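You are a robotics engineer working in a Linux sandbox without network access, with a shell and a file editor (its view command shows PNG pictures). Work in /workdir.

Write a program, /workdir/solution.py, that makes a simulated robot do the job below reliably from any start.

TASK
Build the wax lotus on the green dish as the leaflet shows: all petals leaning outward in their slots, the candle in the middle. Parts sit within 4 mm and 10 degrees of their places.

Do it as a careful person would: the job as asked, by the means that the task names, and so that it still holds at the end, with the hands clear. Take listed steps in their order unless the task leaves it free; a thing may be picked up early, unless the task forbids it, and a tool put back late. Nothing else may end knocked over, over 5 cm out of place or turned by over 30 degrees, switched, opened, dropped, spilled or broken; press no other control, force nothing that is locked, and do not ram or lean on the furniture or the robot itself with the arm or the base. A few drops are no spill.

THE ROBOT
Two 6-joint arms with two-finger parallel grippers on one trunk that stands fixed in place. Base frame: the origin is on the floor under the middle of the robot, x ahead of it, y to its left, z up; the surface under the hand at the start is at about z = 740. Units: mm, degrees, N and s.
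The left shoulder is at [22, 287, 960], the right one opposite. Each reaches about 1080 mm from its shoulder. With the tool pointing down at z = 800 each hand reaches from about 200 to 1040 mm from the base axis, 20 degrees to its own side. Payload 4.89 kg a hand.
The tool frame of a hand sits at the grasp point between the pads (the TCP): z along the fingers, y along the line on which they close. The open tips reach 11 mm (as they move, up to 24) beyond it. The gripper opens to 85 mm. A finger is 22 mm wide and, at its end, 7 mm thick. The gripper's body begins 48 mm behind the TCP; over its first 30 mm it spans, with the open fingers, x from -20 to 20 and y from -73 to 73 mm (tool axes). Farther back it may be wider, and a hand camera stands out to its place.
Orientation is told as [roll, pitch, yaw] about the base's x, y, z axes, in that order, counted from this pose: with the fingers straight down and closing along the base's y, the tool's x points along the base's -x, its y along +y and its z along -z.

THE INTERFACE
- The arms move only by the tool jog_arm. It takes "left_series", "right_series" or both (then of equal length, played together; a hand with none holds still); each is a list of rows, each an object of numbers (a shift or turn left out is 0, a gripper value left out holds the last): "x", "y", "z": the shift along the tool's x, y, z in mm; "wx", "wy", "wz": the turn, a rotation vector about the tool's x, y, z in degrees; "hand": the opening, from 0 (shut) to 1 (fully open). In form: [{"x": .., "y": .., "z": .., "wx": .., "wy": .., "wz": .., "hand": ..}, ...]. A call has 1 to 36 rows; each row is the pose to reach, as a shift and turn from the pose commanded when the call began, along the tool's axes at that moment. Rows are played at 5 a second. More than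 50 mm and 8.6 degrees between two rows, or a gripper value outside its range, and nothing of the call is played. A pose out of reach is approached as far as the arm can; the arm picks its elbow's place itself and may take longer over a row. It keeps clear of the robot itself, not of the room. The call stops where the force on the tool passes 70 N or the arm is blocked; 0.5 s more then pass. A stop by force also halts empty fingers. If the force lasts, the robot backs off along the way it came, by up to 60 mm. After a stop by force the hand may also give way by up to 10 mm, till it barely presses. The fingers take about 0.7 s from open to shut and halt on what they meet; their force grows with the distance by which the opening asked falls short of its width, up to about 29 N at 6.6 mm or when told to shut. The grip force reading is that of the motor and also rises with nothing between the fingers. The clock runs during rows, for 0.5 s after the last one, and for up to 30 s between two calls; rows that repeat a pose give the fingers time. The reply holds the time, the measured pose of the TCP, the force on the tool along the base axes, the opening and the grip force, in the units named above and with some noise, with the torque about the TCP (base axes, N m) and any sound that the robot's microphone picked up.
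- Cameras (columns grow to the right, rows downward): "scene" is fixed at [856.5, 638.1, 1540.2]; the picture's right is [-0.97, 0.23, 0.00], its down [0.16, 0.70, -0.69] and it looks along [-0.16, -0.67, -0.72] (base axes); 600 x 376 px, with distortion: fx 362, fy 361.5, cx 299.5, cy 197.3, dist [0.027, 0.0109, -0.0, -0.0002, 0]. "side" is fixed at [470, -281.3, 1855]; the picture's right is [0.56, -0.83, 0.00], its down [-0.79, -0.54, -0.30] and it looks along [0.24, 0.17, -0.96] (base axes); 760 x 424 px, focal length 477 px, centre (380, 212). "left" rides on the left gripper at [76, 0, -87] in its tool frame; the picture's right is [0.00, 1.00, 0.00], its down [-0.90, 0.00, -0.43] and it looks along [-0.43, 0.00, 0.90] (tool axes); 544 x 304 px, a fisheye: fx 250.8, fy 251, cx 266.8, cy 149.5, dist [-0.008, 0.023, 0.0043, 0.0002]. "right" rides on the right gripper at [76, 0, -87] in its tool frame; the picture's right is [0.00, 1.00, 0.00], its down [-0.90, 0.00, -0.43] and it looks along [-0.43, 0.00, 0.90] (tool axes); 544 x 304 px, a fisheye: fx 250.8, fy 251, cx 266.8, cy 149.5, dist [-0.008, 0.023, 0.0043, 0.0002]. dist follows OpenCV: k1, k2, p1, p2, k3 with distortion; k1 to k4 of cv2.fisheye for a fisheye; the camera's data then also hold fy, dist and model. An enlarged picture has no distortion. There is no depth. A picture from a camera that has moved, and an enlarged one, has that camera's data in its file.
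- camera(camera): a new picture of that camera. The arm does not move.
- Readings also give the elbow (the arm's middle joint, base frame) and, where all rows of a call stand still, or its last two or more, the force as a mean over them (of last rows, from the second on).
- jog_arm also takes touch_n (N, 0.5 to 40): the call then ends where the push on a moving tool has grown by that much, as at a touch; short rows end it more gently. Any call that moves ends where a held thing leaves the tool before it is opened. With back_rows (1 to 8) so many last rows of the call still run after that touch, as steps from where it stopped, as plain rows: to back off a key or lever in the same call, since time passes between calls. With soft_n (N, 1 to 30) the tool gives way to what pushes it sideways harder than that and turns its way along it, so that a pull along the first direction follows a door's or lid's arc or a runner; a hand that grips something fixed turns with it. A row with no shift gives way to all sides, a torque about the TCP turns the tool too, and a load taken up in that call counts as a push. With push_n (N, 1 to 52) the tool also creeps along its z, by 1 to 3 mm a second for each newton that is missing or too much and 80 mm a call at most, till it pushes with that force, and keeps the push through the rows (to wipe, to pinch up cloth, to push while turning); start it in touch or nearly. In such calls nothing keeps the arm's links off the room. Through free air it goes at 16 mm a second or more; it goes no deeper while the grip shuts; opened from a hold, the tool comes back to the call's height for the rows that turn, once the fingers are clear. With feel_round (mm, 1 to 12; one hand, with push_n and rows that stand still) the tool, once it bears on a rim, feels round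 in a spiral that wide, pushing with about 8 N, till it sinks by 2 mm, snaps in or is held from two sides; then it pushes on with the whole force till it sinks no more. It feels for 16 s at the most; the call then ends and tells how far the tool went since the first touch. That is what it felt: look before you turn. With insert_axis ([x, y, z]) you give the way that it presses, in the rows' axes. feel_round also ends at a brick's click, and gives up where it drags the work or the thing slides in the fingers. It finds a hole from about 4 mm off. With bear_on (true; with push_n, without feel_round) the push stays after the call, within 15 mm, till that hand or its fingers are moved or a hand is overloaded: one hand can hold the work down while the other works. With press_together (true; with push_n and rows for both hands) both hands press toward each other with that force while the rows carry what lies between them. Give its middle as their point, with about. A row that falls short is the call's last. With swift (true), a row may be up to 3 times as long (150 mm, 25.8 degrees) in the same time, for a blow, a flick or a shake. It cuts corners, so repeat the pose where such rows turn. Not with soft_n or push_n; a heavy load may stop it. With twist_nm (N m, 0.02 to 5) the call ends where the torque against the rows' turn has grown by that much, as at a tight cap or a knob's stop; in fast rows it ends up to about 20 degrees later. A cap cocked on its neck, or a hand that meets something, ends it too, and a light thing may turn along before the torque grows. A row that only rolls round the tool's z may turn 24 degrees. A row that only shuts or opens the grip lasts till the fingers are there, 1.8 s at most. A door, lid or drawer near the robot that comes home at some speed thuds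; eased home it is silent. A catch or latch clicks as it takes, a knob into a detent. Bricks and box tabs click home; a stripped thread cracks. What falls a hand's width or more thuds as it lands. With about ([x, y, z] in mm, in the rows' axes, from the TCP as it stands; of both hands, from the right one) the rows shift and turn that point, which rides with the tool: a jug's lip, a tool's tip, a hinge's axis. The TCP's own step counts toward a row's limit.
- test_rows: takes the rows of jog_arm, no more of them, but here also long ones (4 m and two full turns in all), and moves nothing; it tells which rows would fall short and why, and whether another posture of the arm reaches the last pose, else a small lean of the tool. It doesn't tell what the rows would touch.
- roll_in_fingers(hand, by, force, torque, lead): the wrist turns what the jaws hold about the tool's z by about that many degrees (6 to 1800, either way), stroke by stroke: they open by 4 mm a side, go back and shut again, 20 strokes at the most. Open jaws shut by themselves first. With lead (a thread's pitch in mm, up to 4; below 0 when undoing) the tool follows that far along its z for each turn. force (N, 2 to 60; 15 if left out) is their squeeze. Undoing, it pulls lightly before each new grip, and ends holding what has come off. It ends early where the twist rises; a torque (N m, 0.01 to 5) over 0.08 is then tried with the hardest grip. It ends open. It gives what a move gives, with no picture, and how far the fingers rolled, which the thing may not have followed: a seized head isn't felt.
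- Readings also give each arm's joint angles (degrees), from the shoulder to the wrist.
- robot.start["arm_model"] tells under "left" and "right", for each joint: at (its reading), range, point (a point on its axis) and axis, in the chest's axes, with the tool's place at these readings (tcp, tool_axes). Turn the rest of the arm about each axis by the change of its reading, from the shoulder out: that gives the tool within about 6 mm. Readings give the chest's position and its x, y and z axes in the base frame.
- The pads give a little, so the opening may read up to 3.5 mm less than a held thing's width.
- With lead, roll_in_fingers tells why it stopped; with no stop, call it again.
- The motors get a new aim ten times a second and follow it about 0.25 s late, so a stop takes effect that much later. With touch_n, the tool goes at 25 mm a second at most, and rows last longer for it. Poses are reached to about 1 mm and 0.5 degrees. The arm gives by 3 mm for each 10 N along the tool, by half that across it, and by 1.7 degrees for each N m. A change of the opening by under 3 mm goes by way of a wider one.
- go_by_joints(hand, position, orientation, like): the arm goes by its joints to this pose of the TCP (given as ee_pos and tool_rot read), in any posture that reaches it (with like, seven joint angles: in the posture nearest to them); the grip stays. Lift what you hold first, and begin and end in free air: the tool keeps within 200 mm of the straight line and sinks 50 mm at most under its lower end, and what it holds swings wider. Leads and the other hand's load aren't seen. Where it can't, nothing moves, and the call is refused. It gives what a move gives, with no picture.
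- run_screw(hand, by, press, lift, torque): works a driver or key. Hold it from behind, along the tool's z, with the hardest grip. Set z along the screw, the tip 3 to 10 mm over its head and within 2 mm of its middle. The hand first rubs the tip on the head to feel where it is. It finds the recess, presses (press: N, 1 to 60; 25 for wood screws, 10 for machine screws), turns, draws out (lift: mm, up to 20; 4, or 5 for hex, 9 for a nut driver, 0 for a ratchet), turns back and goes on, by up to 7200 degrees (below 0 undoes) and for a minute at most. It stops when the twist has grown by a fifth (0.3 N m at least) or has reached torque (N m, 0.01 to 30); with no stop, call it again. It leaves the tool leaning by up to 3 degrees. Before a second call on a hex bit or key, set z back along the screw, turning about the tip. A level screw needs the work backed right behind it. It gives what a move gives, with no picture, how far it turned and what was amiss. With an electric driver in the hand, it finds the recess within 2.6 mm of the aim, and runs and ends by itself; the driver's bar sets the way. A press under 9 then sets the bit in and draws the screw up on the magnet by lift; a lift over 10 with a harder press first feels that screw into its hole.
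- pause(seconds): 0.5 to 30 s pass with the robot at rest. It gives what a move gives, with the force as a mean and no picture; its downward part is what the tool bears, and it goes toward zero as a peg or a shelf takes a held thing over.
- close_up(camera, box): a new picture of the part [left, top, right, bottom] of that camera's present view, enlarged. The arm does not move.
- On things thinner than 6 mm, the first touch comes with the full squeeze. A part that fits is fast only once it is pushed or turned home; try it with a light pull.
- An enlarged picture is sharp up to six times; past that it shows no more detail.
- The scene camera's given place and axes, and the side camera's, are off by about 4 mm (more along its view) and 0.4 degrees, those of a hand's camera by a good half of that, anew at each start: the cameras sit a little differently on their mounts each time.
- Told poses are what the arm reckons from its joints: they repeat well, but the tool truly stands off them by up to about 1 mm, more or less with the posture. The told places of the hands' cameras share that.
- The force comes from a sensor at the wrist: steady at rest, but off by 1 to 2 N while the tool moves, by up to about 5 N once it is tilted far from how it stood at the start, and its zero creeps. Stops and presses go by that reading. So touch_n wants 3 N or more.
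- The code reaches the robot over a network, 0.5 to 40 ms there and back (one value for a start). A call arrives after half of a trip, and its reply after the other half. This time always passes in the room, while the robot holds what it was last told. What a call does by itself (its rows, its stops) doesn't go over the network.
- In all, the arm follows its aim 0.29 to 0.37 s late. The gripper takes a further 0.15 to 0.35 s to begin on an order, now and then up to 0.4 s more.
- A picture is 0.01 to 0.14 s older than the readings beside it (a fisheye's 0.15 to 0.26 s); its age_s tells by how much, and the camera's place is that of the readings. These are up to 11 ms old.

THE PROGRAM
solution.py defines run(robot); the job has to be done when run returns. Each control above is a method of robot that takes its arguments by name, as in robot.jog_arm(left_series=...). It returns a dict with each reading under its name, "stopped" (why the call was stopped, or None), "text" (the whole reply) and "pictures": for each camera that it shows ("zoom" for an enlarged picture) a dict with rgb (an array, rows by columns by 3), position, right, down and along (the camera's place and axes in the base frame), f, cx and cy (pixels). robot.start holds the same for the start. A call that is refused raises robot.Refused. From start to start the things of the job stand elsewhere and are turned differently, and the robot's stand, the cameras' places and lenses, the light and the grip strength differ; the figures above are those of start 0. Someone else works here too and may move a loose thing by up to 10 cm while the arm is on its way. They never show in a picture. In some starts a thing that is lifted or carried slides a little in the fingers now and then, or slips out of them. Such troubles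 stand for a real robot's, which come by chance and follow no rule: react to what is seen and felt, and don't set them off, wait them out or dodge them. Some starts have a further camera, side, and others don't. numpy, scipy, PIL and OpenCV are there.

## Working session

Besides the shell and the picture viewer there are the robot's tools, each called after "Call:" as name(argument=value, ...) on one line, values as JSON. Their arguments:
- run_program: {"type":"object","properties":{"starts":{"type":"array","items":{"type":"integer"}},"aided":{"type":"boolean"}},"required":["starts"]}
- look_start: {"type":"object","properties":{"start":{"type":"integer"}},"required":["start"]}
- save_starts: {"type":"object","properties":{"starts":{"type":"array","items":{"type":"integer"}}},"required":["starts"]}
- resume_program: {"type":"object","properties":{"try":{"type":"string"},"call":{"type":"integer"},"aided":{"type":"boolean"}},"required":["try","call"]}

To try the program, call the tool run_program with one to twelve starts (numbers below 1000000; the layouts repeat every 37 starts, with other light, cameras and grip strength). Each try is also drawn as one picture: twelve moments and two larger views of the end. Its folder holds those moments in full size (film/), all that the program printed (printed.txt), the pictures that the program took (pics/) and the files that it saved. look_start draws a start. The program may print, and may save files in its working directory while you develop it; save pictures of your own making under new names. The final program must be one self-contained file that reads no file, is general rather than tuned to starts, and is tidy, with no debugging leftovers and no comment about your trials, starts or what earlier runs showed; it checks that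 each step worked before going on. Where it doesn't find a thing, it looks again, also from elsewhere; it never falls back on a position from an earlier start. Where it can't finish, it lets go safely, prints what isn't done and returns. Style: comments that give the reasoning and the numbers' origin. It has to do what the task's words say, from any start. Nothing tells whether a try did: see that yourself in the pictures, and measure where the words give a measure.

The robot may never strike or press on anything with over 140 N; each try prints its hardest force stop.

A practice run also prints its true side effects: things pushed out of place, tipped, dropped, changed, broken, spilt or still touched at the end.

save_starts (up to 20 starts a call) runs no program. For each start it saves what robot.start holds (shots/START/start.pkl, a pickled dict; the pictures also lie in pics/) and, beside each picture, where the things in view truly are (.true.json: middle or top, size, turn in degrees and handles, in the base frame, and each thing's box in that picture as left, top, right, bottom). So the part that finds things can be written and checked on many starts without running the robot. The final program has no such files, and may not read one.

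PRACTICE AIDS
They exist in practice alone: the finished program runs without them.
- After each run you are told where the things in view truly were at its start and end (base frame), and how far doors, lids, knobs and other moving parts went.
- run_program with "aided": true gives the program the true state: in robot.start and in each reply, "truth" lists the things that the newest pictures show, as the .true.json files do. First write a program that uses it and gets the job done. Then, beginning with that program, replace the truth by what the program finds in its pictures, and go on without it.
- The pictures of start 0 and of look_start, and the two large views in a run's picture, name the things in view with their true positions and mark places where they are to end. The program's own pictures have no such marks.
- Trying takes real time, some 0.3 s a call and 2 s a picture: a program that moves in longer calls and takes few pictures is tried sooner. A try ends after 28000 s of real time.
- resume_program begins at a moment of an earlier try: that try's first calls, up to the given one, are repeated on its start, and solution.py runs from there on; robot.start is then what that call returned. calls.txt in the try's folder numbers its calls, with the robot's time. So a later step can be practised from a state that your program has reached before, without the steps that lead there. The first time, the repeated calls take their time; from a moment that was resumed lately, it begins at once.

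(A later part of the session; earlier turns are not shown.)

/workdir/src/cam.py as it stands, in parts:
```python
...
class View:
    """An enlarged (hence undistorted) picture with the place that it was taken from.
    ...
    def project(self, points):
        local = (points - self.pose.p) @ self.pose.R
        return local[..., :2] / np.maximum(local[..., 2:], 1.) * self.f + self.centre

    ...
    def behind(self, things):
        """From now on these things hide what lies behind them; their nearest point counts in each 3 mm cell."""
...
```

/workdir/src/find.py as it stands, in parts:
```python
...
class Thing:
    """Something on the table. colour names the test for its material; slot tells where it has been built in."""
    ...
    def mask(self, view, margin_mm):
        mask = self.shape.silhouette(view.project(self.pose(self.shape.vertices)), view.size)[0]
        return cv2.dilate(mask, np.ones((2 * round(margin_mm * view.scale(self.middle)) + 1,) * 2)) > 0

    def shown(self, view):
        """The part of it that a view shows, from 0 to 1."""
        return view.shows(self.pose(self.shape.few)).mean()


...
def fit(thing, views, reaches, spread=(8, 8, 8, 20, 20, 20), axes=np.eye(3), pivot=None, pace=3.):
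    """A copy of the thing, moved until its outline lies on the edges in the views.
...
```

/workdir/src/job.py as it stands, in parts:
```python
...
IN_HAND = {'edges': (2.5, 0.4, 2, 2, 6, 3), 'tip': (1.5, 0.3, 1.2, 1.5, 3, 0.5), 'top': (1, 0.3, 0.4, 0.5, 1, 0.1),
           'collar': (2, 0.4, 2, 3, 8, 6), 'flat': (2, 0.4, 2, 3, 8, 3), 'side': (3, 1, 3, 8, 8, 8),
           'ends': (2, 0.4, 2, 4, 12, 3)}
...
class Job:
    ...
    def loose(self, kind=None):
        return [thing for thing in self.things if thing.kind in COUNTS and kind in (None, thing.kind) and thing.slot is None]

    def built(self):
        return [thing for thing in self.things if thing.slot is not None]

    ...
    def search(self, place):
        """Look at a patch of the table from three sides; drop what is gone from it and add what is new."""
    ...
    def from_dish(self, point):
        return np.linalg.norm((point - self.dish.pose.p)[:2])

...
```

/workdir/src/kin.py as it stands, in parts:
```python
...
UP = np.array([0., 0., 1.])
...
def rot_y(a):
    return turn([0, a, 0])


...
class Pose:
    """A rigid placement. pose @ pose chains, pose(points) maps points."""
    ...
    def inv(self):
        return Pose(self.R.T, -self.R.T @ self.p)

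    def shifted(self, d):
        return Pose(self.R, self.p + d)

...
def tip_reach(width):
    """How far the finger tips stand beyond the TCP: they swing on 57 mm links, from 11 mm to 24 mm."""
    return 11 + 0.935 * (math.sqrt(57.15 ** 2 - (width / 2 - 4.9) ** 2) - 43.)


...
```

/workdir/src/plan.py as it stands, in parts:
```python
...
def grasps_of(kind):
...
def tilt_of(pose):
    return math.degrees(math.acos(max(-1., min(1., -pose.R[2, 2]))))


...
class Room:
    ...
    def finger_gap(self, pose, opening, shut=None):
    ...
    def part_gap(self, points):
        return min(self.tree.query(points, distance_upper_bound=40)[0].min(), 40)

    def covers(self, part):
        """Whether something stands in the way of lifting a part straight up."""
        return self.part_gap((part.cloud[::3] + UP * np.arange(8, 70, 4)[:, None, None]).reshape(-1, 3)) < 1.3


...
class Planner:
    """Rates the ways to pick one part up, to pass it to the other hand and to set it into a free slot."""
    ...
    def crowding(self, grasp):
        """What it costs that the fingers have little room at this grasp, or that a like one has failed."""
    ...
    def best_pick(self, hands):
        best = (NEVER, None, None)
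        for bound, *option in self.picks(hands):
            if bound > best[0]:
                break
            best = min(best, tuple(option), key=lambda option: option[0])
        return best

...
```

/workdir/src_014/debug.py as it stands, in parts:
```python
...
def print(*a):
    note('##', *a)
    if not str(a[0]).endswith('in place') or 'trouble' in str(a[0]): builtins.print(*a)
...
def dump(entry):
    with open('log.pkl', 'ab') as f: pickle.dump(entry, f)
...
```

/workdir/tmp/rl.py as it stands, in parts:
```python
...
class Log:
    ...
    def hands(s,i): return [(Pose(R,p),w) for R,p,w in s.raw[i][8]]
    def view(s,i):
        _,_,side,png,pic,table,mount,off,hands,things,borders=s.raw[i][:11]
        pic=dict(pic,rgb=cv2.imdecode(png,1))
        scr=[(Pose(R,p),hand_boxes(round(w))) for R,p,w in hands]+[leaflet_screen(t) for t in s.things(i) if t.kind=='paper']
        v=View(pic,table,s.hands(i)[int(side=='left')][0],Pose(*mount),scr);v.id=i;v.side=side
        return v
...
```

View /workdir/tmp/o.png

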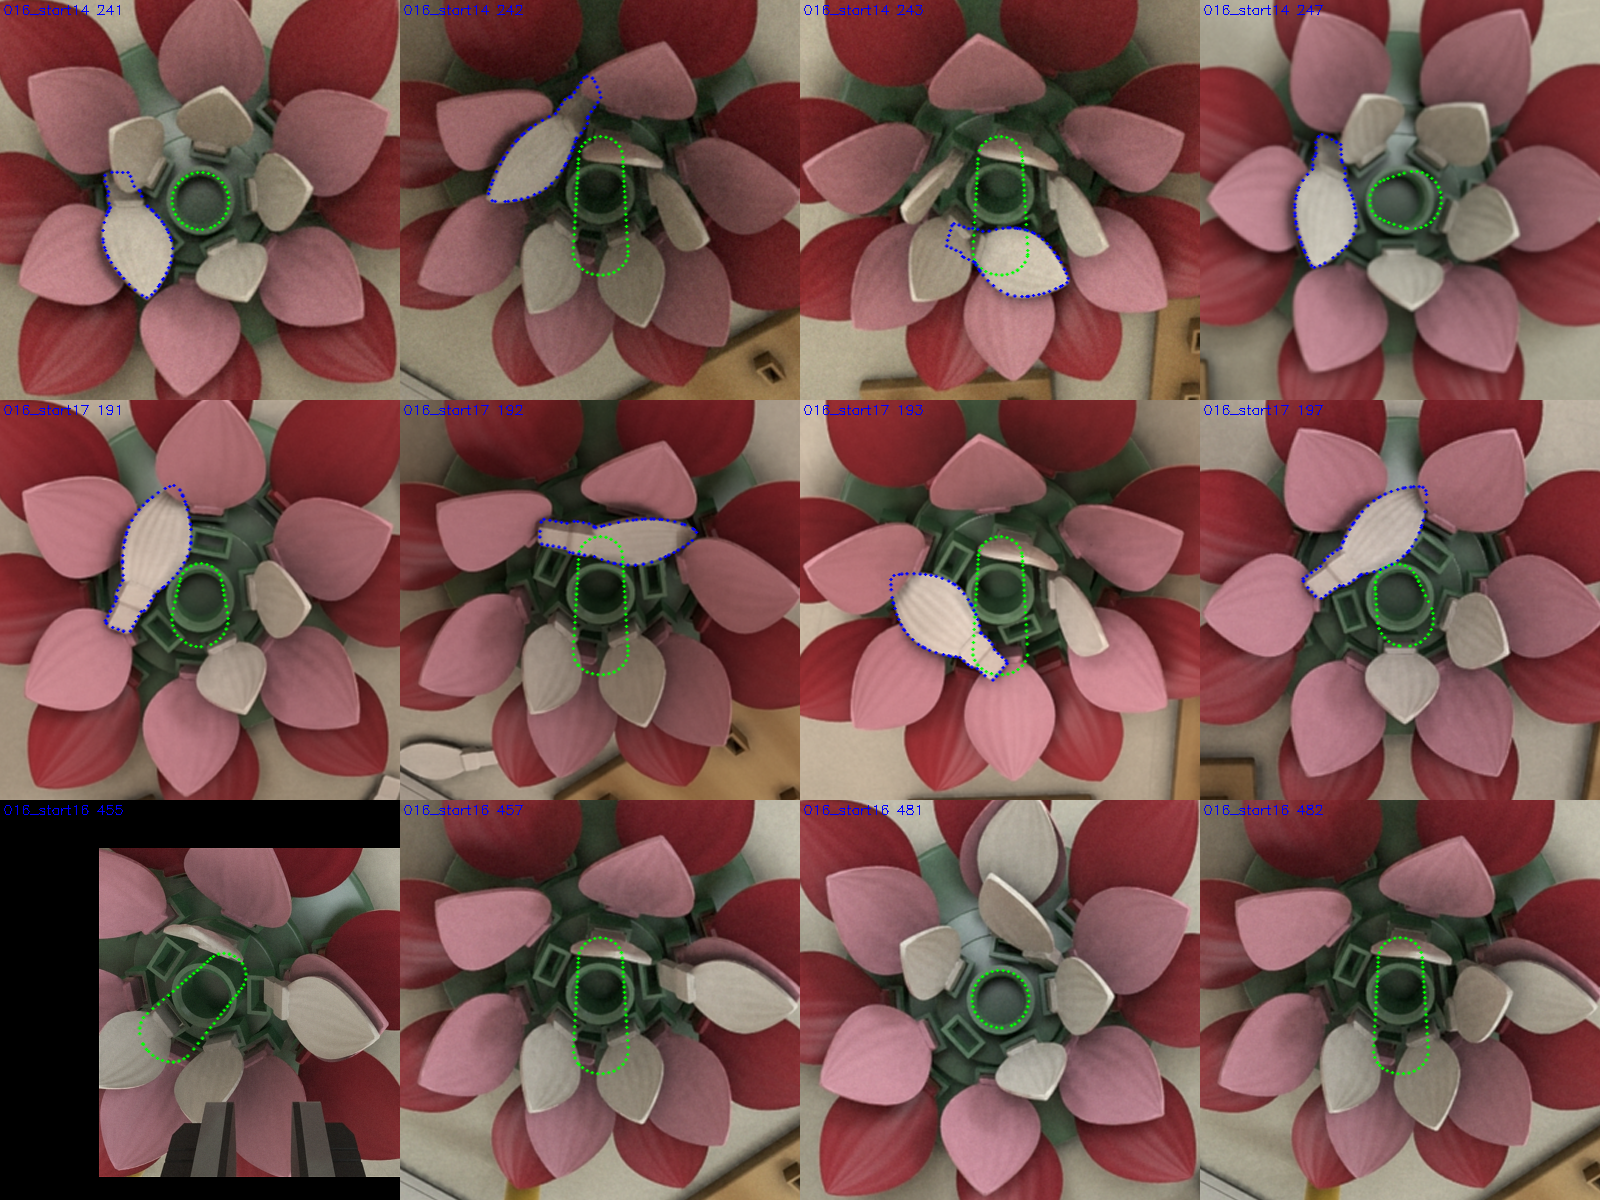

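```bash
cd /workdir && cat > tmp/slides.py <<'E'
# in-hand change between successive fits, in tool axes, for each grasp
import sys,re,glob,numpy as np
num=lambda s:[float(x) for x in re.findall(r'-?\d+\.?\d*',s)]
for run in sys.argv[1:]:
    out=[];g=None;n=0;tot=0
    for l in open(f'/workdir/runs/{run}/log.txt'):
        w=l.split()
        if len(w)<4: continue
        if w[3]=='closed': g=w[4];n=0
        if w[3]=='down': n=-9
        if w[3]=='held':
            m=num(l.split('moved')[1]);n+=1;tot+=n>0
            d,a=np.linalg.norm(m[:3]),np.linalg.norm(m[3:6])
            if n>0 and not(w[4]=='white' and g=='tip') and (a>4 or d>(3.5 if n==1 else 2.2)): out.append(f"{w[2]} {w[4][0]} {g} n{n} q{w[6]} {m[:3]} {m[3:6]}")
    print(run,tot);print('\n'.join(out))
E
python tmp/slides.py 016_start{0,1,3,9,14,16,17,19}; grep -h 'put down' runs/016_start{1,16}/log.txt | awk '{printf "%s ", $NF}'
```

```text
016_start0 86
c57 w edges n1 q0.51 [-0.4, -4.7, -2.9] [-11.0, 0.5, -1.3]
c102 r edges n1 q0.89 [-4.6, 1.7, -2.3] [2.1, 6.2, 0.6]
c323 r side n1 q0.85 [-1.7, 1.7, -2.2] [0.5, 4.4, 3.0]
c390 r collar n1 q0.75 [0.2, -0.7, 0.6] [-5.1, -1.4, 0.5]
c437 r collar n2 q0.87 [-0.3, 1.5, -1.7] [0.9, -0.2, 0.1]
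c472 p edges n3 q0.81 [2.0, -2.4, 1.7] [-1.1, -3.6, -5.5]
c513 p edges n2 q0.77 [3.6, -0.0, 1.8] [0.4, -3.7, 2.0]
c534 p edges n1 q0.78 [-1.1, 1.5, -0.8] [-0.0, 0.5, -4.0]
c652 w edges n2 q0.67 [0.4, -1.9, -1.3] [-3.4, -0.3, -0.1]
c691 w collar n1 q0.80 [-0.2, -0.1, -0.3] [-4.7, -0.0, 0.1]
c708 w edges n2 q0.63 [0.1, -1.9, -1.6] [-3.3, 0.2, -0.3]
c736 w edges n2 q0.66 [0.9, -2.1, 0.9] [0.3, -0.4, -2.1]
c774 w edges n2 q0.63 [0.1, -2.4, 0.9] [-0.1, -0.4, -1.0]
016_start1 138
c248 r side n1 q0.81 [-1.2, 1.3, -2.9] [0.6, 4.8, 1.6]
c493 p edges n1 q0.72 [0.5, 4.0, 0.1] [1.4, -0.0, 0.8]
c513 p edges n1 q0.76 [0.5, 3.9, -0.4] [1.0, 0.1, 0.9]
c614 p edges n1 q0.78 [-0.4, 4.3, -0.4] [1.4, -0.1, -0.9]
c634 p edges n1 q0.79 [0.7, 4.1, -0.2] [1.4, -0.1, 1.4]
c675 p edges n1 q0.79 [-1.0, 3.5, -1.4] [1.2, 0.8, 0.0]
c735 p edges n1 q0.76 [-0.0, 4.0, -0.4] [1.8, 0.7, 1.0]
c1055 p edges n1 q0.81 [-0.2, 3.3, -1.4] [1.4, -0.4, -1.0]
c1096 p edges n1 q0.79 [-0.1, 4.4, -0.4] [1.6, -0.5, -1.1]
c1116 p edges n1 q0.78 [0.6, 4.1, -0.1] [1.3, 0.1, 1.6]
c1136 p edges n1 q0.80 [0.0, 3.8, -0.4] [1.4, -0.3, -0.4]
c1176 p edges n1 q0.78 [-0.2, 4.3, -0.7] [1.7, -0.3, -0.6]
c1196 p edges n1 q0.80 [-0.3, 3.6, -1.3] [1.5, -0.3, -0.8]
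c1216 p edges n1 q0.77 [-0.5, 3.6, -1.0] [1.4, -0.1, -1.2]
c1236 p edges n1 q0.76 [-0.2, 3.7, -0.0] [1.3, -0.3, -0.8]
c1296 p edges n1 q0.72 [0.5, 4.0, 0.3] [1.6, -0.0, 0.9]
c1356 p edges n1 q0.78 [-0.4, 4.3, -0.4] [1.6, 0.1, -0.0]
c1531 w edges n1 q0.68 [-0.5, -3.4, 0.7] [-1.0, 0.7, -0.1]
c1538 w edges n2 q0.68 [0.1, 2.7, -2.6] [1.4, -0.2, -1.5]
c1569 w collar n1 q0.49 [-0.3, -2.5, -1.1] [4.7, 2.9, -0.4]
c1575 w collar n2 q0.52 [-0.2, 4.1, 0.4] [-2.0, -1.8, 3.4]
c1616 w edges n1 q0.72 [-0.3, 3.5, -2.0] [1.0, 0.4, -1.2]
c1622 w edges n2 q0.62 [-0.0, -2.3, 0.7] [-1.2, -0.3, -0.0]
c1668 w collar n1 q0.54 [0.3, -1.6, 0.1] [-9.2, 1.2, 0.3]
c1674 w collar n2 q0.83 [0.0, -3.5, 0.1] [4.2, -2.8, -3.3]
016_start3 113
c78 w collar n1 q0.60 [1.0, -1.6, -0.7] [0.8, -7.3, 3.7]
c100 w collar n1 q0.54 [0.2, 0.0, 0.7] [5.1, -2.1, 1.4]
c373 p collar n2 q0.92 [0.6, 1.6, 0.1] [-1.2, -0.1, -16.5]
c550 w collar n2 q0.70 [-0.5, -1.6, -1.6] [0.4, -0.6, 1.5]
c638 w edges n1 q0.78 [-0.2, 4.4, -0.1] [2.4, 0.1, -0.4]
c644 w edges n2 q0.75 [0.2, -3.4, -0.4] [-2.4, 0.3, 2.5]
c692 w collar n1 q0.53 [-0.0, -0.4, 0.4] [-3.7, 2.0, 1.0]
c786 w collar n1 q0.60 [0.5, -2.1, 1.9] [-7.5, -2.6, -0.4]
c793 w collar n2 q0.69 [-0.4, -2.3, -0.9] [3.0, 1.3, -1.6]
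c834 w collar n1 q0.50 [-0.1, -2.3, -1.8] [-3.7, -0.2, 2.3]
c840 w collar n2 q0.63 [-0.2, -2.3, 3.2] [0.5, 0.7, 3.1]
c1003 w collar n2 q0.68 [0.3, -4.4, 0.9] [-3.5, -1.7, -1.9]
016_start9 73
c100 r edges n1 q0.92 [-2.5, 2.7, 0.0] [3.6, 3.8, 1.1]
c304 r side n1 q0.82 [1.9, 1.7, -2.5] [1.1, -4.5, -3.4]
c327 r collar n1 q0.96 [-1.3, 2.2, -2.2] [0.2, 3.8, 2.6]
c393 p collar n1 q0.92 [0.5, 1.2, -0.9] [0.4, -2.0, -4.1]
c432 p edges n1 q0.81 [1.4, -1.0, -0.7] [-1.3, -0.6, 4.6]
c576 w edges n1 q0.84 [-0.6, 4.5, -0.5] [2.9, 1.4, 0.8]
c583 w edges n2 q0.65 [0.5, -3.5, -0.6] [-2.3, -0.6, -2.2]
c632 w collar n1 q0.65 [-0.7, -2.0, 0.8] [-7.3, 4.1, 0.8]
c639 w collar n2 q0.69 [0.4, 0.6, 0.3] [6.7, -1.9, -3.7]
c678 w edges n2 q0.73 [0.0, -2.0, 1.6] [0.4, 0.2, 3.0]
016_start14 87
c362 p collar n1 q0.92 [1.2, 1.0, -1.2] [0.6, -2.0, -8.1]
c509 w ends n1 q0.59 [-5.6, -2.8, 0.8] [-1.5, 0.2, -11.1]
c515 w ends n2 q0.64 [2.9, 1.0, -0.7] [0.8, -0.4, 5.4]
c552 w edges n2 q0.60 [-0.8, -2.6, 0.9] [-0.1, -0.1, 0.3]
c622 w collar n1 q0.86 [0.8, 1.0, -0.1] [-0.7, -1.7, -3.7]
c660 w edges n1 q0.81 [-0.2, 3.6, 0.7] [1.0, -0.3, 0.9]
c716 w collar n1 q0.50 [-0.1, -3.4, -1.1] [-3.8, -0.0, 1.6]
c722 w collar n2 q0.62 [1.0, -2.2, 3.0] [0.8, 0.3, 7.5]
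016_start16 125
c104 r edges n1 q0.92 [0.6, 2.0, -3.2] [0.9, -1.7, -1.8]
c150 r collar n1 q0.77 [1.1, 2.6, -2.1] [1.6, -2.7, -5.8]
c157 r collar n2 q0.96 [0.4, -0.7, -0.0] [0.3, -0.9, -4.9]
c167 r edges n2 q0.88 [3.9, 1.3, 1.3] [-0.2, -2.5, 4.4]
c232 r edges n1 q0.94 [-1.1, 1.2, -1.0] [-0.4, 4.2, 4.7]
c278 p collar n1 q0.78 [-0.1, 3.2, -3.2] [-3.6, 1.7, -1.5]
c1255 p side n1 q0.92 [2.1, 2.4, -1.7] [1.8, -2.1, 0.5]
c1313 w collar n1 q0.55 [0.6, -1.3, -0.7] [-6.3, -3.7, -0.5]
c1319 w collar n2 q0.65 [-0.5, 0.6, 0.6] [6.7, 2.7, 0.4]
c1356 w edges n2 q0.65 [0.9, -1.5, 1.4] [-0.1, 0.0, -0.1]
c1426 w collar n1 q0.45 [-0.5, 1.8, -0.1] [7.0, 4.4, -1.6]
c1433 w collar n2 q0.64 [0.6, -0.1, 0.1] [-5.4, -3.8, -2.0]
c1440 w collar n3 q0.72 [0.5, -0.4, -1.3] [-2.2, -0.4, 6.2]
c1511 w edges n1 q0.74 [0.2, 4.7, 0.8] [1.4, -0.1, 0.9]
c1518 w edges n2 q0.68 [0.6, -3.2, -1.3] [-1.4, 0.1, -1.2]
016_start17 64
c80 w collar n1 q0.48 [-0.1, -1.8, -0.0] [-4.2, 4.7, -4.4]
c241 r edges n1 q0.92 [2.4, 0.8, -1.1] [-0.4, -5.3, -4.1]
c299 r edges n2 q0.86 [-0.0, -1.9, 0.6] [-0.2, -1.9, -4.1]
c493 w collar n1 q0.73 [0.3, 1.7, -0.8] [-0.9, -0.2, -5.5]
c500 w collar n2 q0.76 [0.1, 0.5, -0.6] [3.9, -1.0, -9.9]
c531 w edges n1 q0.71 [-0.2, 4.3, 0.2] [1.6, -0.0, -0.6]
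c537 w edges n2 q0.63 [0.1, -3.5, -0.8] [-1.6, -0.1, -1.6]
c578 w edges n2 q0.73 [0.2, -1.7, 1.6] [1.0, -0.0, 3.3]
016_start19 114
c138 r edges n1 q0.94 [-0.7, 0.9, -0.7] [0.9, 2.7, 3.4]
c289 r collar n1 q0.81 [-0.0, 1.7, -0.2] [-0.8, -0.4, 7.2]
c416 p collar n1 q0.64 [1.2, 0.9, -0.3] [-0.9, -8.5, -2.1]
c512 p edges n2 q0.86 [-2.0, 1.8, 1.0] [1.7, 2.5, 0.3]
c534 w edges n1 q0.79 [-0.3, -0.2, -1.5] [-4.4, 0.5, 0.1]
c671 w edges n1 q0.70 [-0.8, 4.3, 0.2] [2.1, 1.0, -0.8]
c677 w edges n2 q0.69 [-0.2, -3.2, 0.3] [-1.9, 0.0, 1.8]
c725 w collar n1 q0.51 [0.3, -1.4, 0.1] [-4.0, -4.8, -2.0]
c732 w collar n2 q0.65 [0.7, -2.7, 0.7] [0.4, 3.5, -3.8]
c772 w collar n1 q0.51 [-0.3, -1.6, -3.3] [1.9, -0.0, 2.5]
c778 w collar n2 q0.59 [0.7, -1.9, 3.4] [-3.7, 0.6, 5.7]
c845 w collar n1 q0.68 [-0.1, -1.9, -2.9] [-8.9, -3.4, 1.9]
c851 w collar n2 q0.75 [-0.2, -4.2, 3.0] [4.9, 4.2, 3.9]
c891 w collar n1 q0.66 [-0.5, -2.9, -1.7] [-8.0, -1.0, 0.9]
c897 w collar n2 q0.75 [0.9, -2.5, 3.3] [3.7, 2.7, 2.6]
c941 w collar n1 q0.64 [0.3, 2.0, -6.4] [-7.2, -7.7, -3.8]
c948 w collar n2 q0.74 [1.5, -5.5, 6.7] [5.7, 7.7, 7.2]
c1015 w collar n1 q0.87 [-0.1, -4.5, -0.1] [0.9, 0.2, -5.2]
c1021 w collar n2 q0.68 [0.5, 2.1, 1.3] [-1.9, -0.7, -1.0]
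c1061 w collar n1 q0.58 [0.2, -2.3, -2.3] [-7.7, -4.9, 0.8]
c1067 w collar n2 q0.71 [0.0, -2.8, 2.4] [3.9, 4.9, 3.9]
c1108 w collar n1 q0.69 [-0.3, -1.8, -1.8] [-6.3, -2.8, 1.4]
c1114 w collar n2 q0.50 [1.6, -0.2, 3.7] [2.7, 1.7, 0.3]
c1183 w collar n1 q0.67 [0.0, -1.9, -1.4] [-3.1, -4.2, 1.1]
c1189 w collar n2 q0.56 [1.4, 0.2, 1.8] [2.7, 3.0, 4.7]
c1229 w collar n1 q0.63 [-0.3, -2.6, -1.6] [-10.5, -1.8, 1.3]
c1235 w collar n2 q0.73 [0.1, -3.4, 2.7] [5.5, 3.1, 4.0]
0.78 3.18 3.73 3.42 2.91 3.09 3.22 3.05 3.12 2.93 3.76 2.86 3.59 3.30 3.15 3.24 2.98 3.35 3.36 3.56 3.28 3.18 3.13 3.06 3.57 2.97 2.81 3.11 3.05 3.60 3.28 3.31 2.97 3.04 3.42 2.88 3.37 3.79 3.34 3.26 2.71 2.88 3.40 3.82 2.78 3.30 3.44 2.84 3.27 3.38 3.14 42.08 -0.33 3.15 3.60 2.71 2.91 2.89 2.65 3.24 2.84 2.88 2.89 2.90 2.75 3.08 2.78 2.80 2.79 2.86 2.89 2.95 2.97 3.06 2.76 2.55 2.75 2.90 2.97 2.73 2.72 2.95 3.10 1.70 2.70 2.80 2.78 2.90 2.78 2.71 2.79 2.84 2.88 2.94 2.86 4.05 1.75 
```

```bash
cd /workdir && cat > tmp/t_tip.py <<'E'
from rl import *
import re
def cases(run):
    L=Log(run);g=None;prior=None;out=[]
    for l in open(f'/workdir/runs/{run}/log.txt'):
        w=l.split()
        if len(w)<4: continue
        if w[3]=='closed': g=w[4];prior=None;k=0
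        if w[3] in('down','put'): g=None
        if w[3]=='held' and g=='tip':
            ids=[int(x) for x in re.search(r'views \[([^\]]*)',l)[1].split(',')];f=[f for f in L.fits if f[7]==ids and f[1]=='held'][0]
            side=L.raw[ids[0]][2];tool=L.hands(ids[0])[int(side=='left')]
            if prior is None: prior=tool[0].inv()@Pose(*f[4])
            elif k<3: out.append((L,ids[0],f[2],tool[0],tool[1],prior));k+=1
    return out
class Masked(View):
    pass
res={}
for s in (0,3,9,14,16,17,19):
    for L,i,kind,tool,w,prior in cases(f'016_start{s}'):
        job=L.job(i);pads=tool@Pose(p=[0,0,tip_reach(w)-7]);row=[]
        for masked in (0,1):
            v=L.view(i).behind(job.built()+[job.dish])
            if masked:
                m=np.zeros(v.size[::-1],bool)
                for t in job.built():
                    if t.kind==kind: m|=t.mask(v,1.5)
                def shows(points,margin=2,v=v,m=m):
                    px=v.project(points);ok=View.shows(v,points,margin);ok[ok]=~m[tuple(np.int32(px[ok]).T[::-1])];return ok
                v.shows=shows
            for a in (0,12,-12):
                part=Thing(kind,pads@Pose(rot_y(a))@pads.inv()@tool@prior);part.colour='pale' if kind=='white' else kind
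                f=fit(part,[v],(7,4,2,1.2),(.5,.3,.5,1,8,.5),pads.R,pads.p)
                row.append((np.linalg.norm(f.pose.p-part.pose.p),f.quality,part.shown(v)))
        print(s,i,kind[0],' | '.join(' '.join(f'{d:4.1f}/{q:.2f}' for d,q,_ in row[k:k+3])+f' sh{row[k][2]:.2f}' for k in (0,3)))
E
timeout 550 python tmp/t_tip.py
```

```text
0 178 p  0.2/0.91  5.1/0.43 13.5/0.90 sh0.90 |  0.2/0.91  5.1/0.43 13.5/0.90 sh0.90
0 179 p  0.3/0.79 13.9/0.78  5.9/0.53 sh0.90 |  0.3/0.92 13.8/0.92  0.8/0.36 sh0.52
0 190 p  0.6/0.89  9.4/0.60 13.8/0.90 sh0.95 |  0.6/0.89  9.4/0.60 13.8/0.87 sh0.95
0 191 p  0.6/0.78 13.5/0.78  6.4/0.58 sh0.95 |  0.6/0.90 13.5/0.93  8.5/0.48 sh0.48
0 238 w  3.4/0.30  3.9/0.28  4.2/0.16 sh0.93 |  1.6/0.19  0.6/0.14  1.2/0.11 sh0.37
0 239 w  0.2/0.50  2.0/0.38  7.6/0.38 sh0.93 |  0.2/0.46  2.7/0.26  7.9/0.34 sh0.31
0 250 w  2.4/0.27  6.0/0.29  4.5/0.26 sh0.95 |  2.3/0.15  0.9/0.21  1.4/0.18 sh0.37
0 251 w  0.4/0.43  2.1/0.37  1.8/0.30 sh0.95 |  0.5/0.40  0.9/0.39  4.7/0.28 sh0.57
0 252 w  4.5/0.33  6.8/0.32  0.7/0.24 sh0.95 |  0.3/0.17  0.5/0.17  2.1/0.09 sh0.40
0 264 w 11.1/0.42  4.4/0.31  2.7/0.44 sh0.93 |  7.3/0.34  1.5/0.47  3.1/0.45 sh0.88
0 265 w  0.3/0.36  0.7/0.38 11.6/0.36 sh0.93 |  0.3/0.34  3.1/0.38  7.6/0.28 sh0.59
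3 163 w  3.3/0.21  7.9/0.20  0.9/0.19 sh0.95 |  2.7/0.45  4.0/0.13  6.9/0.35 sh0.32
3 164 w  0.2/0.63  7.0/0.49  5.2/0.42 sh0.95 |  0.2/0.60 11.6/0.64  5.2/0.39 sh0.95
3 165 w  1.7/0.21 10.8/0.16  3.6/0.27 sh0.95 |  1.2/0.41  3.4/0.24  8.4/0.32 sh0.31
3 192 w  1.9/0.34  5.0/0.29  1.1/0.36 sh0.89 |  1.7/0.46  2.9/0.42  1.3/0.43 sh0.33
3 193 w  5.1/0.26  2.6/0.25  1.5/0.22 sh0.89 |  1.9/0.38  5.5/0.31  0.8/0.21 sh0.75
3 194 w  2.0/0.48  7.0/0.27  1.7/0.31 sh0.89 |  2.0/0.48  7.0/0.27  1.7/0.31 sh0.89
3 209 w  3.1/0.29  4.9/0.31  1.1/0.30 sh0.92 |  4.7/0.22  1.6/0.18  2.8/0.38 sh0.36
3 210 w  0.6/0.52  1.8/0.35  3.1/0.31 sh0.92 |  0.6/0.53  1.8/0.35  3.2/0.33 sh0.72
3 211 w  4.0/0.26  8.4/0.18  1.6/0.32 sh0.92 |  1.8/0.49  4.4/0.28  1.4/0.37 sh0.36
3 226 w  0.7/0.60  4.8/0.36  3.6/0.33 sh0.92 |  0.7/0.60  4.8/0.36  3.6/0.33 sh0.92
3 227 w  0.7/0.65  1.6/0.38  7.3/0.43 sh0.92 |  0.7/0.65  1.6/0.38  7.3/0.43 sh0.92
3 238 w  1.5/0.32  8.3/0.28  0.4/0.19 sh0.95 |  2.6/0.28  1.5/0.23  0.9/0.17 sh0.36
3 239 w  0.2/0.63  6.2/0.53  6.5/0.41 sh0.95 |  0.2/0.63  6.2/0.53  6.5/0.41 sh0.95
3 240 w  2.5/0.18  8.9/0.24  2.2/0.17 sh0.95 |  2.0/0.29  2.3/0.15  1.6/0.38 sh0.33
3 255 w  2.1/0.32  2.8/0.21  1.0/0.21 sh0.92 |  4.8/0.22  4.2/0.16  0.8/0.26 sh0.40
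3 270 w  1.4/0.40  3.2/0.28  2.4/0.23 sh0.95 |  6.1/0.23  0.5/0.19  5.9/0.25 sh0.45
3 297 w  0.9/0.35  4.8/0.24  4.3/0.25 sh0.93 |  0.4/0.20  9.5/0.23  1.0/0.34 sh0.41
3 298 w  0.5/0.56  1.8/0.33  7.4/0.36 sh0.93 |  0.5/0.43  1.5/0.30  2.7/0.35 sh0.45
3 309 w  1.8/0.36  5.7/0.30  1.5/0.19 sh0.92 |  5.9/0.15  2.1/0.18  4.5/0.27 sh0.35
3 310 w  0.0/0.62  4.6/0.51  4.0/0.38 sh0.92 |  0.0/0.62  4.6/0.51  3.8/0.37 sh0.92
3 311 w  1.0/0.41 11.7/0.39  3.8/0.49 sh0.92 |  1.8/0.24  2.9/0.27  1.7/0.25 sh0.36
3 326 w  2.7/0.37  9.4/0.41  3.4/0.27 sh0.92 |  1.7/0.31  6.6/0.24  9.3/0.40 sh0.36
3 327 w  0.4/0.46  2.2/0.50  3.5/0.30 sh0.92 |  0.2/0.42  2.3/0.38  3.3/0.32 sh0.20
9 141 p  0.4/0.90  5.8/0.50 13.5/0.91 sh0.92 |  0.4/0.90  5.8/0.50 13.5/0.89 sh0.92
9 142 p  0.5/0.88 13.7/0.86  5.5/0.56 sh0.92 |  0.5/0.91 13.6/0.91  5.3/0.44 sh0.53
9 160 p  0.6/0.58 13.7/0.59  2.7/0.39 sh0.92 |  0.5/0.80 14.0/0.82  9.9/0.64 sh0.38
9 161 p  0.6/0.82 13.8/0.82  8.1/0.57 sh0.92 |  0.6/0.94 13.7/0.94  1.2/0.25 sh0.48
9 188 w  2.8/0.40  4.2/0.35  3.0/0.29 sh0.95 |  2.8/0.40  4.2/0.35  3.0/0.29 sh0.95
9 189 w  2.8/0.44 12.0/0.37  8.9/0.46 sh0.95 |  2.8/0.44 12.0/0.37  8.9/0.46 sh0.95
9 190 w  2.9/0.43  2.1/0.29  3.7/0.36 sh0.95 |  2.9/0.43  2.1/0.29  3.7/0.36 sh0.95
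9 213 w  1.6/0.29  8.2/0.23  1.0/0.19 sh0.93 |  1.3/0.13  3.7/0.13  9.2/0.12 sh0.32
9 214 w  0.2/0.66  1.2/0.43  8.1/0.43 sh0.93 |  0.2/0.66  1.2/0.43  8.1/0.43 sh0.93
9 215 w  3.7/0.33  6.2/0.28  0.1/0.16 sh0.93 |  2.2/0.11  0.5/0.13  1.4/0.12 sh0.33
14 136 p  0.5/0.68  4.6/0.46  4.9/0.38 sh0.90 |  0.5/0.82 11.7/0.71 10.8/0.63 sh0.38
14 137 p  0.6/0.75 13.7/0.77  9.1/0.48 sh0.90 |  0.6/0.91 13.5/0.92  1.3/0.33 sh0.48
14 157 p  1.0/0.60  4.3/0.42  2.8/0.46 sh0.93 |  0.8/0.84  2.3/0.60  4.6/0.60 sh0.42
14 158 p  0.7/0.79 13.5/0.79  3.5/0.56 sh0.93 |  0.7/0.92 13.4/0.92  2.7/0.34 sh0.42
14 181 w  0.3/0.53 11.7/0.52  5.1/0.37 sh0.96 |  0.3/0.53 11.7/0.52  5.1/0.37 sh0.96
14 182 w  0.4/0.56  2.9/0.49  7.7/0.46 sh0.96 |  0.4/0.56  2.9/0.49  7.7/0.46 sh0.96
14 193 w  2.0/0.42  5.5/0.38  5.7/0.36 sh0.95 |  0.6/0.18  2.9/0.24  3.1/0.15 sh0.36
14 194 w  0.1/0.51  3.4/0.38  2.7/0.30 sh0.95 |  0.1/0.37  2.8/0.28  2.7/0.25 sh0.39
14 205 w  3.3/0.41  7.7/0.33  4.8/0.28 sh0.92 |  2.1/0.18  2.9/0.18  1.6/0.20 sh0.36
14 206 w  0.3/0.55  1.1/0.36  3.2/0.34 sh0.92 |  0.3/0.43  1.2/0.31  1.5/0.24 sh0.40
14 217 w  4.8/0.31  4.7/0.33  0.6/0.33 sh0.92 |  2.7/0.34  5.5/0.15  7.3/0.25 sh0.36
14 218 w  0.5/0.46  2.9/0.31  0.6/0.26 sh0.92 |  0.5/0.32  4.5/0.24  1.0/0.23 sh0.41
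14 234 w  1.5/0.19  6.4/0.26  0.7/0.24 sh0.93 |  2.5/0.19  0.5/0.16  1.2/0.39 sh0.35
14 235 w  0.6/0.48 11.5/0.50  0.7/0.30 sh0.93 |  0.6/0.48 11.2/0.46  1.1/0.39 sh0.69
14 236 w  0.6/0.57  9.6/0.43  3.2/0.32 sh0.93 |  0.6/0.57  9.6/0.43  3.2/0.32 sh0.93
16 110 p  0.4/0.89  1.9/0.48  6.7/0.60 sh0.93 |  0.4/0.89  1.9/0.48  6.1/0.51 sh0.93
16 111 p  0.5/0.85 13.8/0.85  7.4/0.54 sh0.93 |  0.5/0.93 13.7/0.92  5.4/0.46 sh0.53
16 129 p  0.7/0.61 13.4/0.64 13.4/0.64 sh0.95 |  0.5/0.86 13.8/0.88 11.0/0.74 sh0.38
16 130 p  0.4/0.80 10.5/0.48  6.0/0.53 sh0.95 |  0.5/0.87 11.2/0.43  2.8/0.24 sh0.48
16 423 w  0.4/0.50 11.6/0.49  6.3/0.38 sh0.96 |  0.4/0.50 11.6/0.49  6.3/0.38 sh0.96
16 424 w  0.5/0.51  2.0/0.44  7.2/0.39 sh0.96 |  0.5/0.51  2.0/0.44  7.2/0.39 sh0.96
16 450 w  1.0/0.33  5.0/0.32  5.6/0.23 sh0.89 |  1.2/0.26  2.4/0.13  2.2/0.33 sh0.29
16 451 w  0.2/0.53 11.5/0.54  4.1/0.51 sh0.92 |  0.4/0.39 11.4/0.35  0.8/0.33 sh0.51
16 452 w  1.6/0.38 10.5/0.39  4.5/0.26 sh0.92 |  1.2/0.23  2.2/0.15  1.9/0.25 sh0.31
16 476 w  1.8/0.32  3.8/0.32  4.3/0.21 sh0.89 |  2.9/0.26  1.0/0.19  3.7/0.09 sh0.37
16 477 w  1.9/0.50  5.4/0.40  2.2/0.35 sh0.89 |  0.8/0.60  3.4/0.46  2.3/0.47 sh0.55
16 478 w  0.4/0.51  7.9/0.40  3.1/0.41 sh0.84 |  0.4/0.47  8.0/0.40  3.8/0.43 sh0.77
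17 150 p  0.7/0.59  5.9/0.39  7.2/0.34 sh0.92 |  0.6/0.81 10.3/0.75  3.8/0.70 sh0.40
17 151 p  0.5/0.86 13.5/0.82  4.9/0.55 sh0.92 |  0.5/0.84 13.4/0.85  8.9/0.48 sh0.44
17 174 w  0.4/0.52  6.7/0.44  8.8/0.42 sh0.95 |  0.4/0.52  6.7/0.44  8.8/0.42 sh0.95
17 175 w  0.4/0.51  3.8/0.41  7.6/0.40 sh0.95 |  0.4/0.51  3.8/0.41  7.6/0.40 sh0.95
17 186 w  0.9/0.43  6.3/0.36  4.9/0.28 sh0.95 |  0.4/0.18  3.9/0.20  2.2/0.15 sh0.37
17 187 w  0.2/0.50  4.6/0.34  1.3/0.34 sh0.95 |  0.2/0.50  4.6/0.34  1.3/0.34 sh0.95
17 188 w  0.1/0.52  5.0/0.42  8.4/0.37 sh0.95 |  0.1/0.52  5.0/0.42  8.4/0.37 sh0.95
19 147 p  0.4/0.65  3.5/0.40 13.1/0.65 sh0.90 |  0.6/0.90  9.4/0.78  3.8/0.59 sh0.38
19 148 p  0.4/0.81 13.8/0.81  5.6/0.53 sh0.90 |  0.4/0.89 13.7/0.89  2.1/0.28 sh0.49
19 198 w  0.4/0.53  4.8/0.36  2.9/0.34 sh0.96 |  0.4/0.53  4.8/0.36  2.9/0.34 sh0.96
19 199 w  0.4/0.58  7.0/0.45  7.4/0.43 sh0.96 |  0.4/0.58  7.0/0.45  7.4/0.43 sh0.96
19 221 w  2.2/0.37  9.0/0.27  6.2/0.28 sh0.92 |  0.8/0.09  3.3/0.19  6.1/0.24 sh0.32
19 222 w  0.2/0.61  3.3/0.51  7.7/0.47 sh0.92 |  0.2/0.58  3.3/0.51  7.2/0.42 sh0.92
19 223 w  1.2/0.36 11.6/0.34  3.3/0.38 sh0.92 |  2.0/0.38  4.3/0.20  3.3/0.40 sh0.36
19 238 w  1.0/0.30  6.3/0.26  2.5/0.30 sh0.92 |  5.0/0.11  4.0/0.12  3.5/0.30 sh0.41
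19 253 w  1.1/0.28  5.3/0.23  3.2/0.37 sh0.92 |  2.5/0.45 10.9/0.42  1.4/0.38 sh0.41
19 280 w  2.3/0.27  5.3/0.24  2.6/0.30 sh0.93 | 10.7/0.39  4.3/0.28  2.7/0.26 sh0.44
19 295 w  1.1/0.29  1.8/0.15  3.6/0.20 sh0.96 |  3.0/0.20  4.0/0.16  5.9/0.18 sh0.47
19 296 w  4.3/0.29  0.7/0.16  1.8/0.39 sh0.88 | 11.0/0.23  3.3/0.22  0.5/0.39 sh0.60
19 311 w  1.5/0.26  2.5/0.23  4.2/0.17 sh0.92 |  4.2/0.29  2.1/0.10  3.2/0.15 sh0.40
19 338 w  1.2/0.30  5.3/0.21  4.3/0.31 sh0.92 |  3.0/0.22  4.4/0.21  4.0/0.29 sh0.40
19 353 w  3.2/0.34  5.0/0.29  2.2/0.35 sh0.96 |  4.5/0.20  4.4/0.20  2.8/0.27 sh0.47
19 368 w  1.1/0.31  3.9/0.23  0.1/0.29 sh0.92 |  5.0/0.20  4.4/0.15  0.7/0.40 sh0.44
19 395 w  0.9/0.35  4.0/0.25  2.0/0.39 sh0.92 |  2.2/0.26  3.9/0.21  5.5/0.46 sh0.41
19 410 w  1.4/0.25  2.8/0.19  3.6/0.22 sh0.96 |  1.2/0.14  4.2/0.13  0.7/0.18 sh0.47
```

```bash
cd /workdir && cat > tmp/t_r.py <<'E'
from rl import *
for run,i in (('016_start17',198),('016_start14',248)):
    L=Log(run);job=L.job(i)
    part=min(job.loose('white'),key=lambda p:job.from_dish(p.middle));P=Planner(job,part)
    print(run,part.middle-job.dish.pose.p,part.pose.R[2],'covers',P.room.covers(part),'partgap',P.room.part_gap(part.cloud))
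    c,h,gr=P.best_pick(job.hands);print(c,gr and gr.name)
    rows=[]
    for gr in grasps_of('white'):
        pose=part.pose@gr.pose
        if tilt_of(pose)<58 and gr.fits:
            rows.append((round(P.room.finger_gap(pose,gr.opening,gr.width),1),round(min(P.room.finger_gap(pose.shifted(UP*h),gr.width) for h in (15,35)),1),gr.name,round(gr.cost,1),round(tilt_of(pose)),round(P.crowding(gr),1)))
    rows.sort(reverse=True)
    for n in ('edges','collar','flat','tip','ends','side'): print([tuple(map(lambda x:x if isinstance(x,str) else float(x),r)) for r in rows if r[2]==n][:4])
E
timeout 550 python tmp/t_r.py
```

```text
016_start17 [-25.6 -13.8  48. ] [-0.5 -0.9  0. ] covers True partgap 0.523808398108403
inf None
[(-5.2, -1.2, 'edges', 1.2, 44.0, inf), (-5.4, -2.4, 'edges', 0.8, 38.0, inf), (-5.5, -2.9, 'edges', 1.2, 34.0, inf), (-5.6, -1.8, 'edges', 0.8, 38.0, inf)]
[(-0.5, 8.5, 'collar', 4.2, 19.0, inf), (-1.0, 9.4, 'collar', 4.2, 27.0, inf), (-1.5, 8.2, 'collar', 3.5, 27.0, inf), (-1.7, 1.1, 'collar', 3.6, 24.0, inf)]
[]
[]
[(-5.6, -3.7, 'ends', 3.4, 29.0, inf), (-5.7, -3.7, 'ends', 3.6, 39.0, inf), (-5.7, -3.7, 'ends', 3.0, 39.0, inf), (-5.7, -3.7, 'ends', 1.5, 39.0, inf)]
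[(-6.5, -3.7, 'side', 2.3, 52.0, inf), (-7.9, -3.3, 'side', 2.3, 42.0, inf), (-9.3, 0.6, 'side', 2.3, 46.0, inf), (-9.4, -0.2, 'side', 2.3, 38.0, inf)]
016_start14 [ -0.8 -34.3  47.4] [ 0.4 -0.6  0.7] covers True partgap 0.37333998034792915
inf None
[(-2.7, -0.2, 'edges', 1.2, 45.0, inf), (-2.7, -1.2, 'edges', 1.2, 45.0, inf), (-2.7, -1.4, 'edges', 1.2, 37.0, inf), (-2.7, -2.2, 'edges', 1.2, 37.0, inf)]
[(-4.7, -4.9, 'collar', 3.0, 24.0, inf), (-4.8, -4.9, 'collar', 3.6, 24.0, inf), (-5.0, -4.1, 'collar', 3.0, 24.0, inf), (-5.5, -4.1, 'collar', 2.0, 24.0, inf)]
[(-7.9, -7.4, 'flat', 2.6, 45.0, inf), (-7.9, -8.0, 'flat', 2.2, 45.0, inf), (-8.0, -7.4, 'flat', 1.9, 45.0, inf), (-8.0, -8.0, 'flat', 1.5, 45.0, inf)]
[(-6.1, -0.4, 'tip', 0.5, 46.0, inf), (-6.1, -4.6, 'tip', 0.5, 50.0, inf), (-7.6, -7.4, 'tip', 0.5, 56.0, inf)]
[(-3.5, -6.7, 'ends', 3.6, 50.0, inf), (-3.8, -7.1, 'ends', 3.0, 50.0, inf), (-4.3, -6.9, 'ends', 3.4, 57.0, inf), (-4.3, -7.8, 'ends', 3.6, 57.0, inf)]
[(-6.6, -3.5, 'side', 2.3, 58.0, inf), (-8.0, -2.7, 'side', 2.3, 47.0, inf), (-9.0, 1.5, 'side', 2.3, 32.0, inf), (-9.2, -0.2, 'side', 2.3, 32.0, inf)]
```

```bash
cd /workdir && for f in runs/01[456]_start*/log.txt; do grep -E 'closed|left the|## trouble' $f | grep -B1 -E 'left the' | grep -v '^--' | cut -c1-130 | sed "s|^|$(echo $f | cut -d/ -f2) |"; done | cut -c1-150
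```

```text
014_start1    987  1333 c433 closed edges -0.21 42.80 44.00 [1.4 0.9 0.4]
014_start1    997  1348 c438 STOP stopped in row 8 (right hand): the held thing left the tool; the commanded pose is now the measured one
014_start1    999  1348 c438 ## trouble: stopped in row 8 (right hand): the held thing left the tool; the commanded pose is now the measured 
014_start9    754   987 c328 closed collar 0.11 16.00 15.00 [0.9 0.3 0.3]
014_start9    756   993 c330 STOP stopped in row 7 (right hand): the held thing left the tool; the commanded pose is now the measured one
014_start9    759   993 c330 ## trouble: stopped in row 7 (right hand): the held thing left the tool; the commanded pose is now the measured 
014_start9   1228  1643 c529 closed collar -0.63 15.20 15.00 [2.6 1.5 1.2]
014_start9   1239  1660 c533 STOP stopped in row 8 (right hand): the held thing left the tool; the commanded pose is now the measured one
014_start9   1241  1660 c533 ## trouble: stopped in row 8 (right hand): the held thing left the tool; the commanded pose is now the measured 
015_start0   1338  1765 c599 ## trouble: stopped in row 12 (right hand): the arm was blocked (forearm on something outside); the commanded po
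015_start0   1341  1774 c602 STOP stopped in row 11 (right hand): the held thing left the tool; the commanded pose is now the measured one
015_start0   1344  1774 c602 ## trouble: stopped in row 11 (right hand): the held thing left the tool; the commanded pose is now the measured
015_start0   1406  1852 c630 closed edges 0.24 49.60 50.00 [-2.2  1.2  0.5]
015_start0   1434  1898 c642 STOP stopped in row 9 (left hand): the held thing left the tool; the commanded pose is now the measured one
015_start0   1439  1899 c643 ## trouble: the part has left the fingers
016_start0    909  1585 c361 closed edges 0.73 49.60 50.00 [1.  0.5 0.3]
016_start0    913  1596 c365 STOP stopped in row 11 (left hand): the held thing left the tool; the commanded pose is now the measured one
016_start0    916  1596 c365 ## trouble: the red part has left the fingers
016_start0    974  1672 c387 closed collar 0.64 15.30 15.00 [-0.5  0.4  0.2]
016_start0    978  1683 c391 STOP stopped in row 9 (left hand): the held thing left the tool; the commanded pose is now the measured one
016_start0    981  1683 c391 ## trouble: the red part has left the fingers
016_start0   1592  2550 c671 closed edges 0.46 31.60 32.00 [-0.5  1.1 -0.8]
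016_start0   1594  2554 c673 STOP stopped in row 7 (right hand): the held thing left the tool; the commanded pose is now the measured one
016_start0   1596  2554 c673 ## trouble: the white part has left the fingers
016_start1   3111  4318 c1393 closed edges 0.19 43.30 44.00 [ 0.2 -0.5  1.6]
016_start1   3114  4321 c1394 ## trouble: the pink part has left the fingers
016_start1   3241  4489 c1449 closed edges 0.78 43.30 44.00 [0.1 0.  3.9]
016_start1   3243  4494 c1451 STOP stopped in row 7 (right hand): the held thing left the tool; the commanded pose is now the measured one
016_start1   3245  4494 c1451 ## trouble: the pink part has left the fingers
016_start16   2633  3717 c1232 closed edges 0.55 43.50 44.00 [ 0.1 -0.1 -0.8]
016_start16   2642  3728 c1237 ## trouble: the pink part has left the fingers
```

```bash
cd /workdir && cat > tmp/t_aim.py <<'E'
from rl import *
import re,collections
def cases(run):
    L=Log(run);out=[];last=''
    for l in open(f'/workdir/runs/{run}/log.txt'):
        w=l.split()
        if len(w)<4: continue
        if w[3]=='closed': g=w[4];prior=None;bad=False
        if w[3]=='held':
            ids=[int(x) for x in re.search(r'views \[([^\]]*)',l)[1].split(',')];f=[f for f in L.fits if f[7]==ids and f[1]=='held'][0]
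            side=L.raw[ids[0]][2];tool=L.hands(ids[0])[int(side=='left')]
            if prior is None: prior=tool[0].inv()@Pose(*f[4])
            cur=(L,ids[0],f[2],g,tool[0],tool[1],prior)
        if w[3]=='aim' and not bad: out.append(cur);bad=True
    return out
R=collections.defaultdict(list)
for s in (0,1,3,9,14,16,17,19):
    for L,i,kind,g,tool,w,prior in cases(f'016_start{s}'):
        if g=='edges' and len(R[kind,g])>14 and i%3: continue
        job=L.job(i);pads=tool@Pose(p=[0,0,tip_reach(w)-7]);row=[]
        v=L.view(i).behind(job.built()+[job.dish])
        for a in (0,6,-6,12,-12,25,-25):
            part=Thing(kind,pads@Pose(rot_y(a))@pads.inv()@tool@prior);part.colour='pale' if kind=='white' else kind
            f=fit(part,[v],(5,3,2,1.2,.8),0.6*np.array(IN_HAND[g]),pads.R,pads.p)
            if a==0: ref=f
            row.append((np.linalg.norm(f.pose.p-part.pose.p),f.quality,np.linalg.norm((f.pose.p-ref.pose.p)[:2])))
        R[kind,g].append(row)
pickle.dump(dict(R),open('/workdir/tmp/aim.pkl','wb'))
np.set_printoptions(precision=2)
for k,r in R.items():
    r=np.array(r);print(k,len(r));print(' true d',np.sort(r[:,0,0])[-8:].round(1),'q',np.sort(r[:,0,1])[:8])
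    for lo in (1,3,5):
        x=r[:,lo:lo+2].reshape(-1,3);x=x[x[:,2]>2.5]
        print(' slide',lo,len(x),' '.join(f'{d:.1f}/{q:.2f}/{e:.0f}' for d,q,e in x[np.argsort(-x[:,1])][:10]))
E
timeout 570 python tmp/t_aim.py
```

```text
('red', 'edges') 31
 true d [0.3 0.3 0.3 0.4 0.4 0.4 0.6 0.8] q [0.86 0.86 0.86 0.87 0.88 0.89 0.89 0.89]
 slide 1 0 
 slide 3 4 4.9/0.77/5 6.5/0.76/3 3.4/0.74/7 0.4/0.49/9
 slide 5 57 22.3/0.88/3 19.6/0.80/3 20.5/0.79/3 20.3/0.73/4 12.8/0.73/9 11.6/0.70/8 16.6/0.69/5 17.1/0.68/5 16.1/0.67/7 16.5/0.66/5
('pink', 'edges') 22
 true d [0.6 0.7 0.7 0.8 1.6 3.  3.1 4.6] q [0.72 0.73 0.74 0.74 0.77 0.78 0.8  0.81]
 slide 1 0 
 slide 3 3 1.9/0.56/8 2.8/0.52/9 7.1/0.50/4
 slide 5 35 20.0/0.79/4 17.4/0.76/4 20.0/0.76/4 20.2/0.76/4 20.5/0.75/4 17.5/0.74/3 19.8/0.72/5 17.3/0.69/4 18.5/0.65/6 16.1/0.63/5
('pink', 'tip') 12
 true d [0.5 0.5 0.6 0.6 0.6 0.6 0.7 0.7] q [0.77 0.78 0.78 0.79 0.8  0.8  0.82 0.82]
 slide 1 0 
 slide 3 24 4.7/0.63/18 4.2/0.55/18 4.7/0.53/18 4.6/0.53/18 4.1/0.53/9 3.3/0.51/17 1.6/0.49/15 3.7/0.49/17 2.1/0.48/15 2.4/0.47/16
 slide 5 24 2.9/0.55/26 2.8/0.53/25 3.1/0.48/25 1.1/0.48/27 1.3/0.48/27 1.4/0.46/27 2.6/0.46/25 1.7/0.46/27 5.4/0.44/23 1.1/0.42/28
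('white', 'edges') 12
 true d [0.6 0.7 1.7 1.7 2.1 2.1 2.1 2.4] q [0.58 0.6  0.64 0.65 0.66 0.66 0.67 0.67]
 slide 1 1 1.6/0.49/6
 slide 3 7 5.1/0.58/3 5.2/0.58/4 4.7/0.57/5 1.8/0.56/11 6.3/0.50/3 5.6/0.49/4 2.2/0.44/10
 slide 5 24 11.1/0.58/8 8.3/0.58/11 5.2/0.53/15 4.7/0.46/14 6.4/0.46/11 1.9/0.46/19 4.9/0.45/15 5.1/0.44/14 4.7/0.43/14 1.9/0.43/16
('white', 'tip') 22
 true d [0.5 0.5 0.6 0.6 0.7 0.7 1.5 2.5] q [0.37 0.45 0.46 0.48 0.48 0.48 0.49 0.5 ]
 slide 1 7 1.3/0.48/5 2.8/0.45/4 3.3/0.40/3 3.7/0.37/4 2.7/0.36/4 2.1/0.35/6 0.5/0.28/6
 slide 3 44 1.8/0.47/12 2.6/0.46/10 2.0/0.44/11 1.5/0.42/12 1.5/0.40/11 1.4/0.40/12 1.4/0.40/12 2.2/0.39/10 2.3/0.39/10 0.9/0.38/12
 slide 5 44 0.9/0.39/23 1.0/0.36/25 2.4/0.34/22 1.2/0.33/24 1.9/0.33/23 1.6/0.32/25 1.6/0.32/21 2.1/0.31/22 1.0/0.29/24 3.5/0.28/21
('candle', 'top') 3
 true d [0.  0.1 0.2] q [0.72 0.73 0.78]
 slide 1 6 2.0/0.55/6 1.5/0.53/9 2.3/0.51/5 1.5/0.49/6 0.7/0.47/7 2.2/0.46/10
 slide 3 6 1.6/0.54/17 2.3/0.46/13 2.6/0.41/13 2.9/0.39/13 0.4/0.38/15 1.2/0.37/15
 slide 5 6 1.3/0.47/32 1.4/0.44/32 1.1/0.28/32 0.8/0.28/31 1.3/0.26/30 0.6/0.25/31
```

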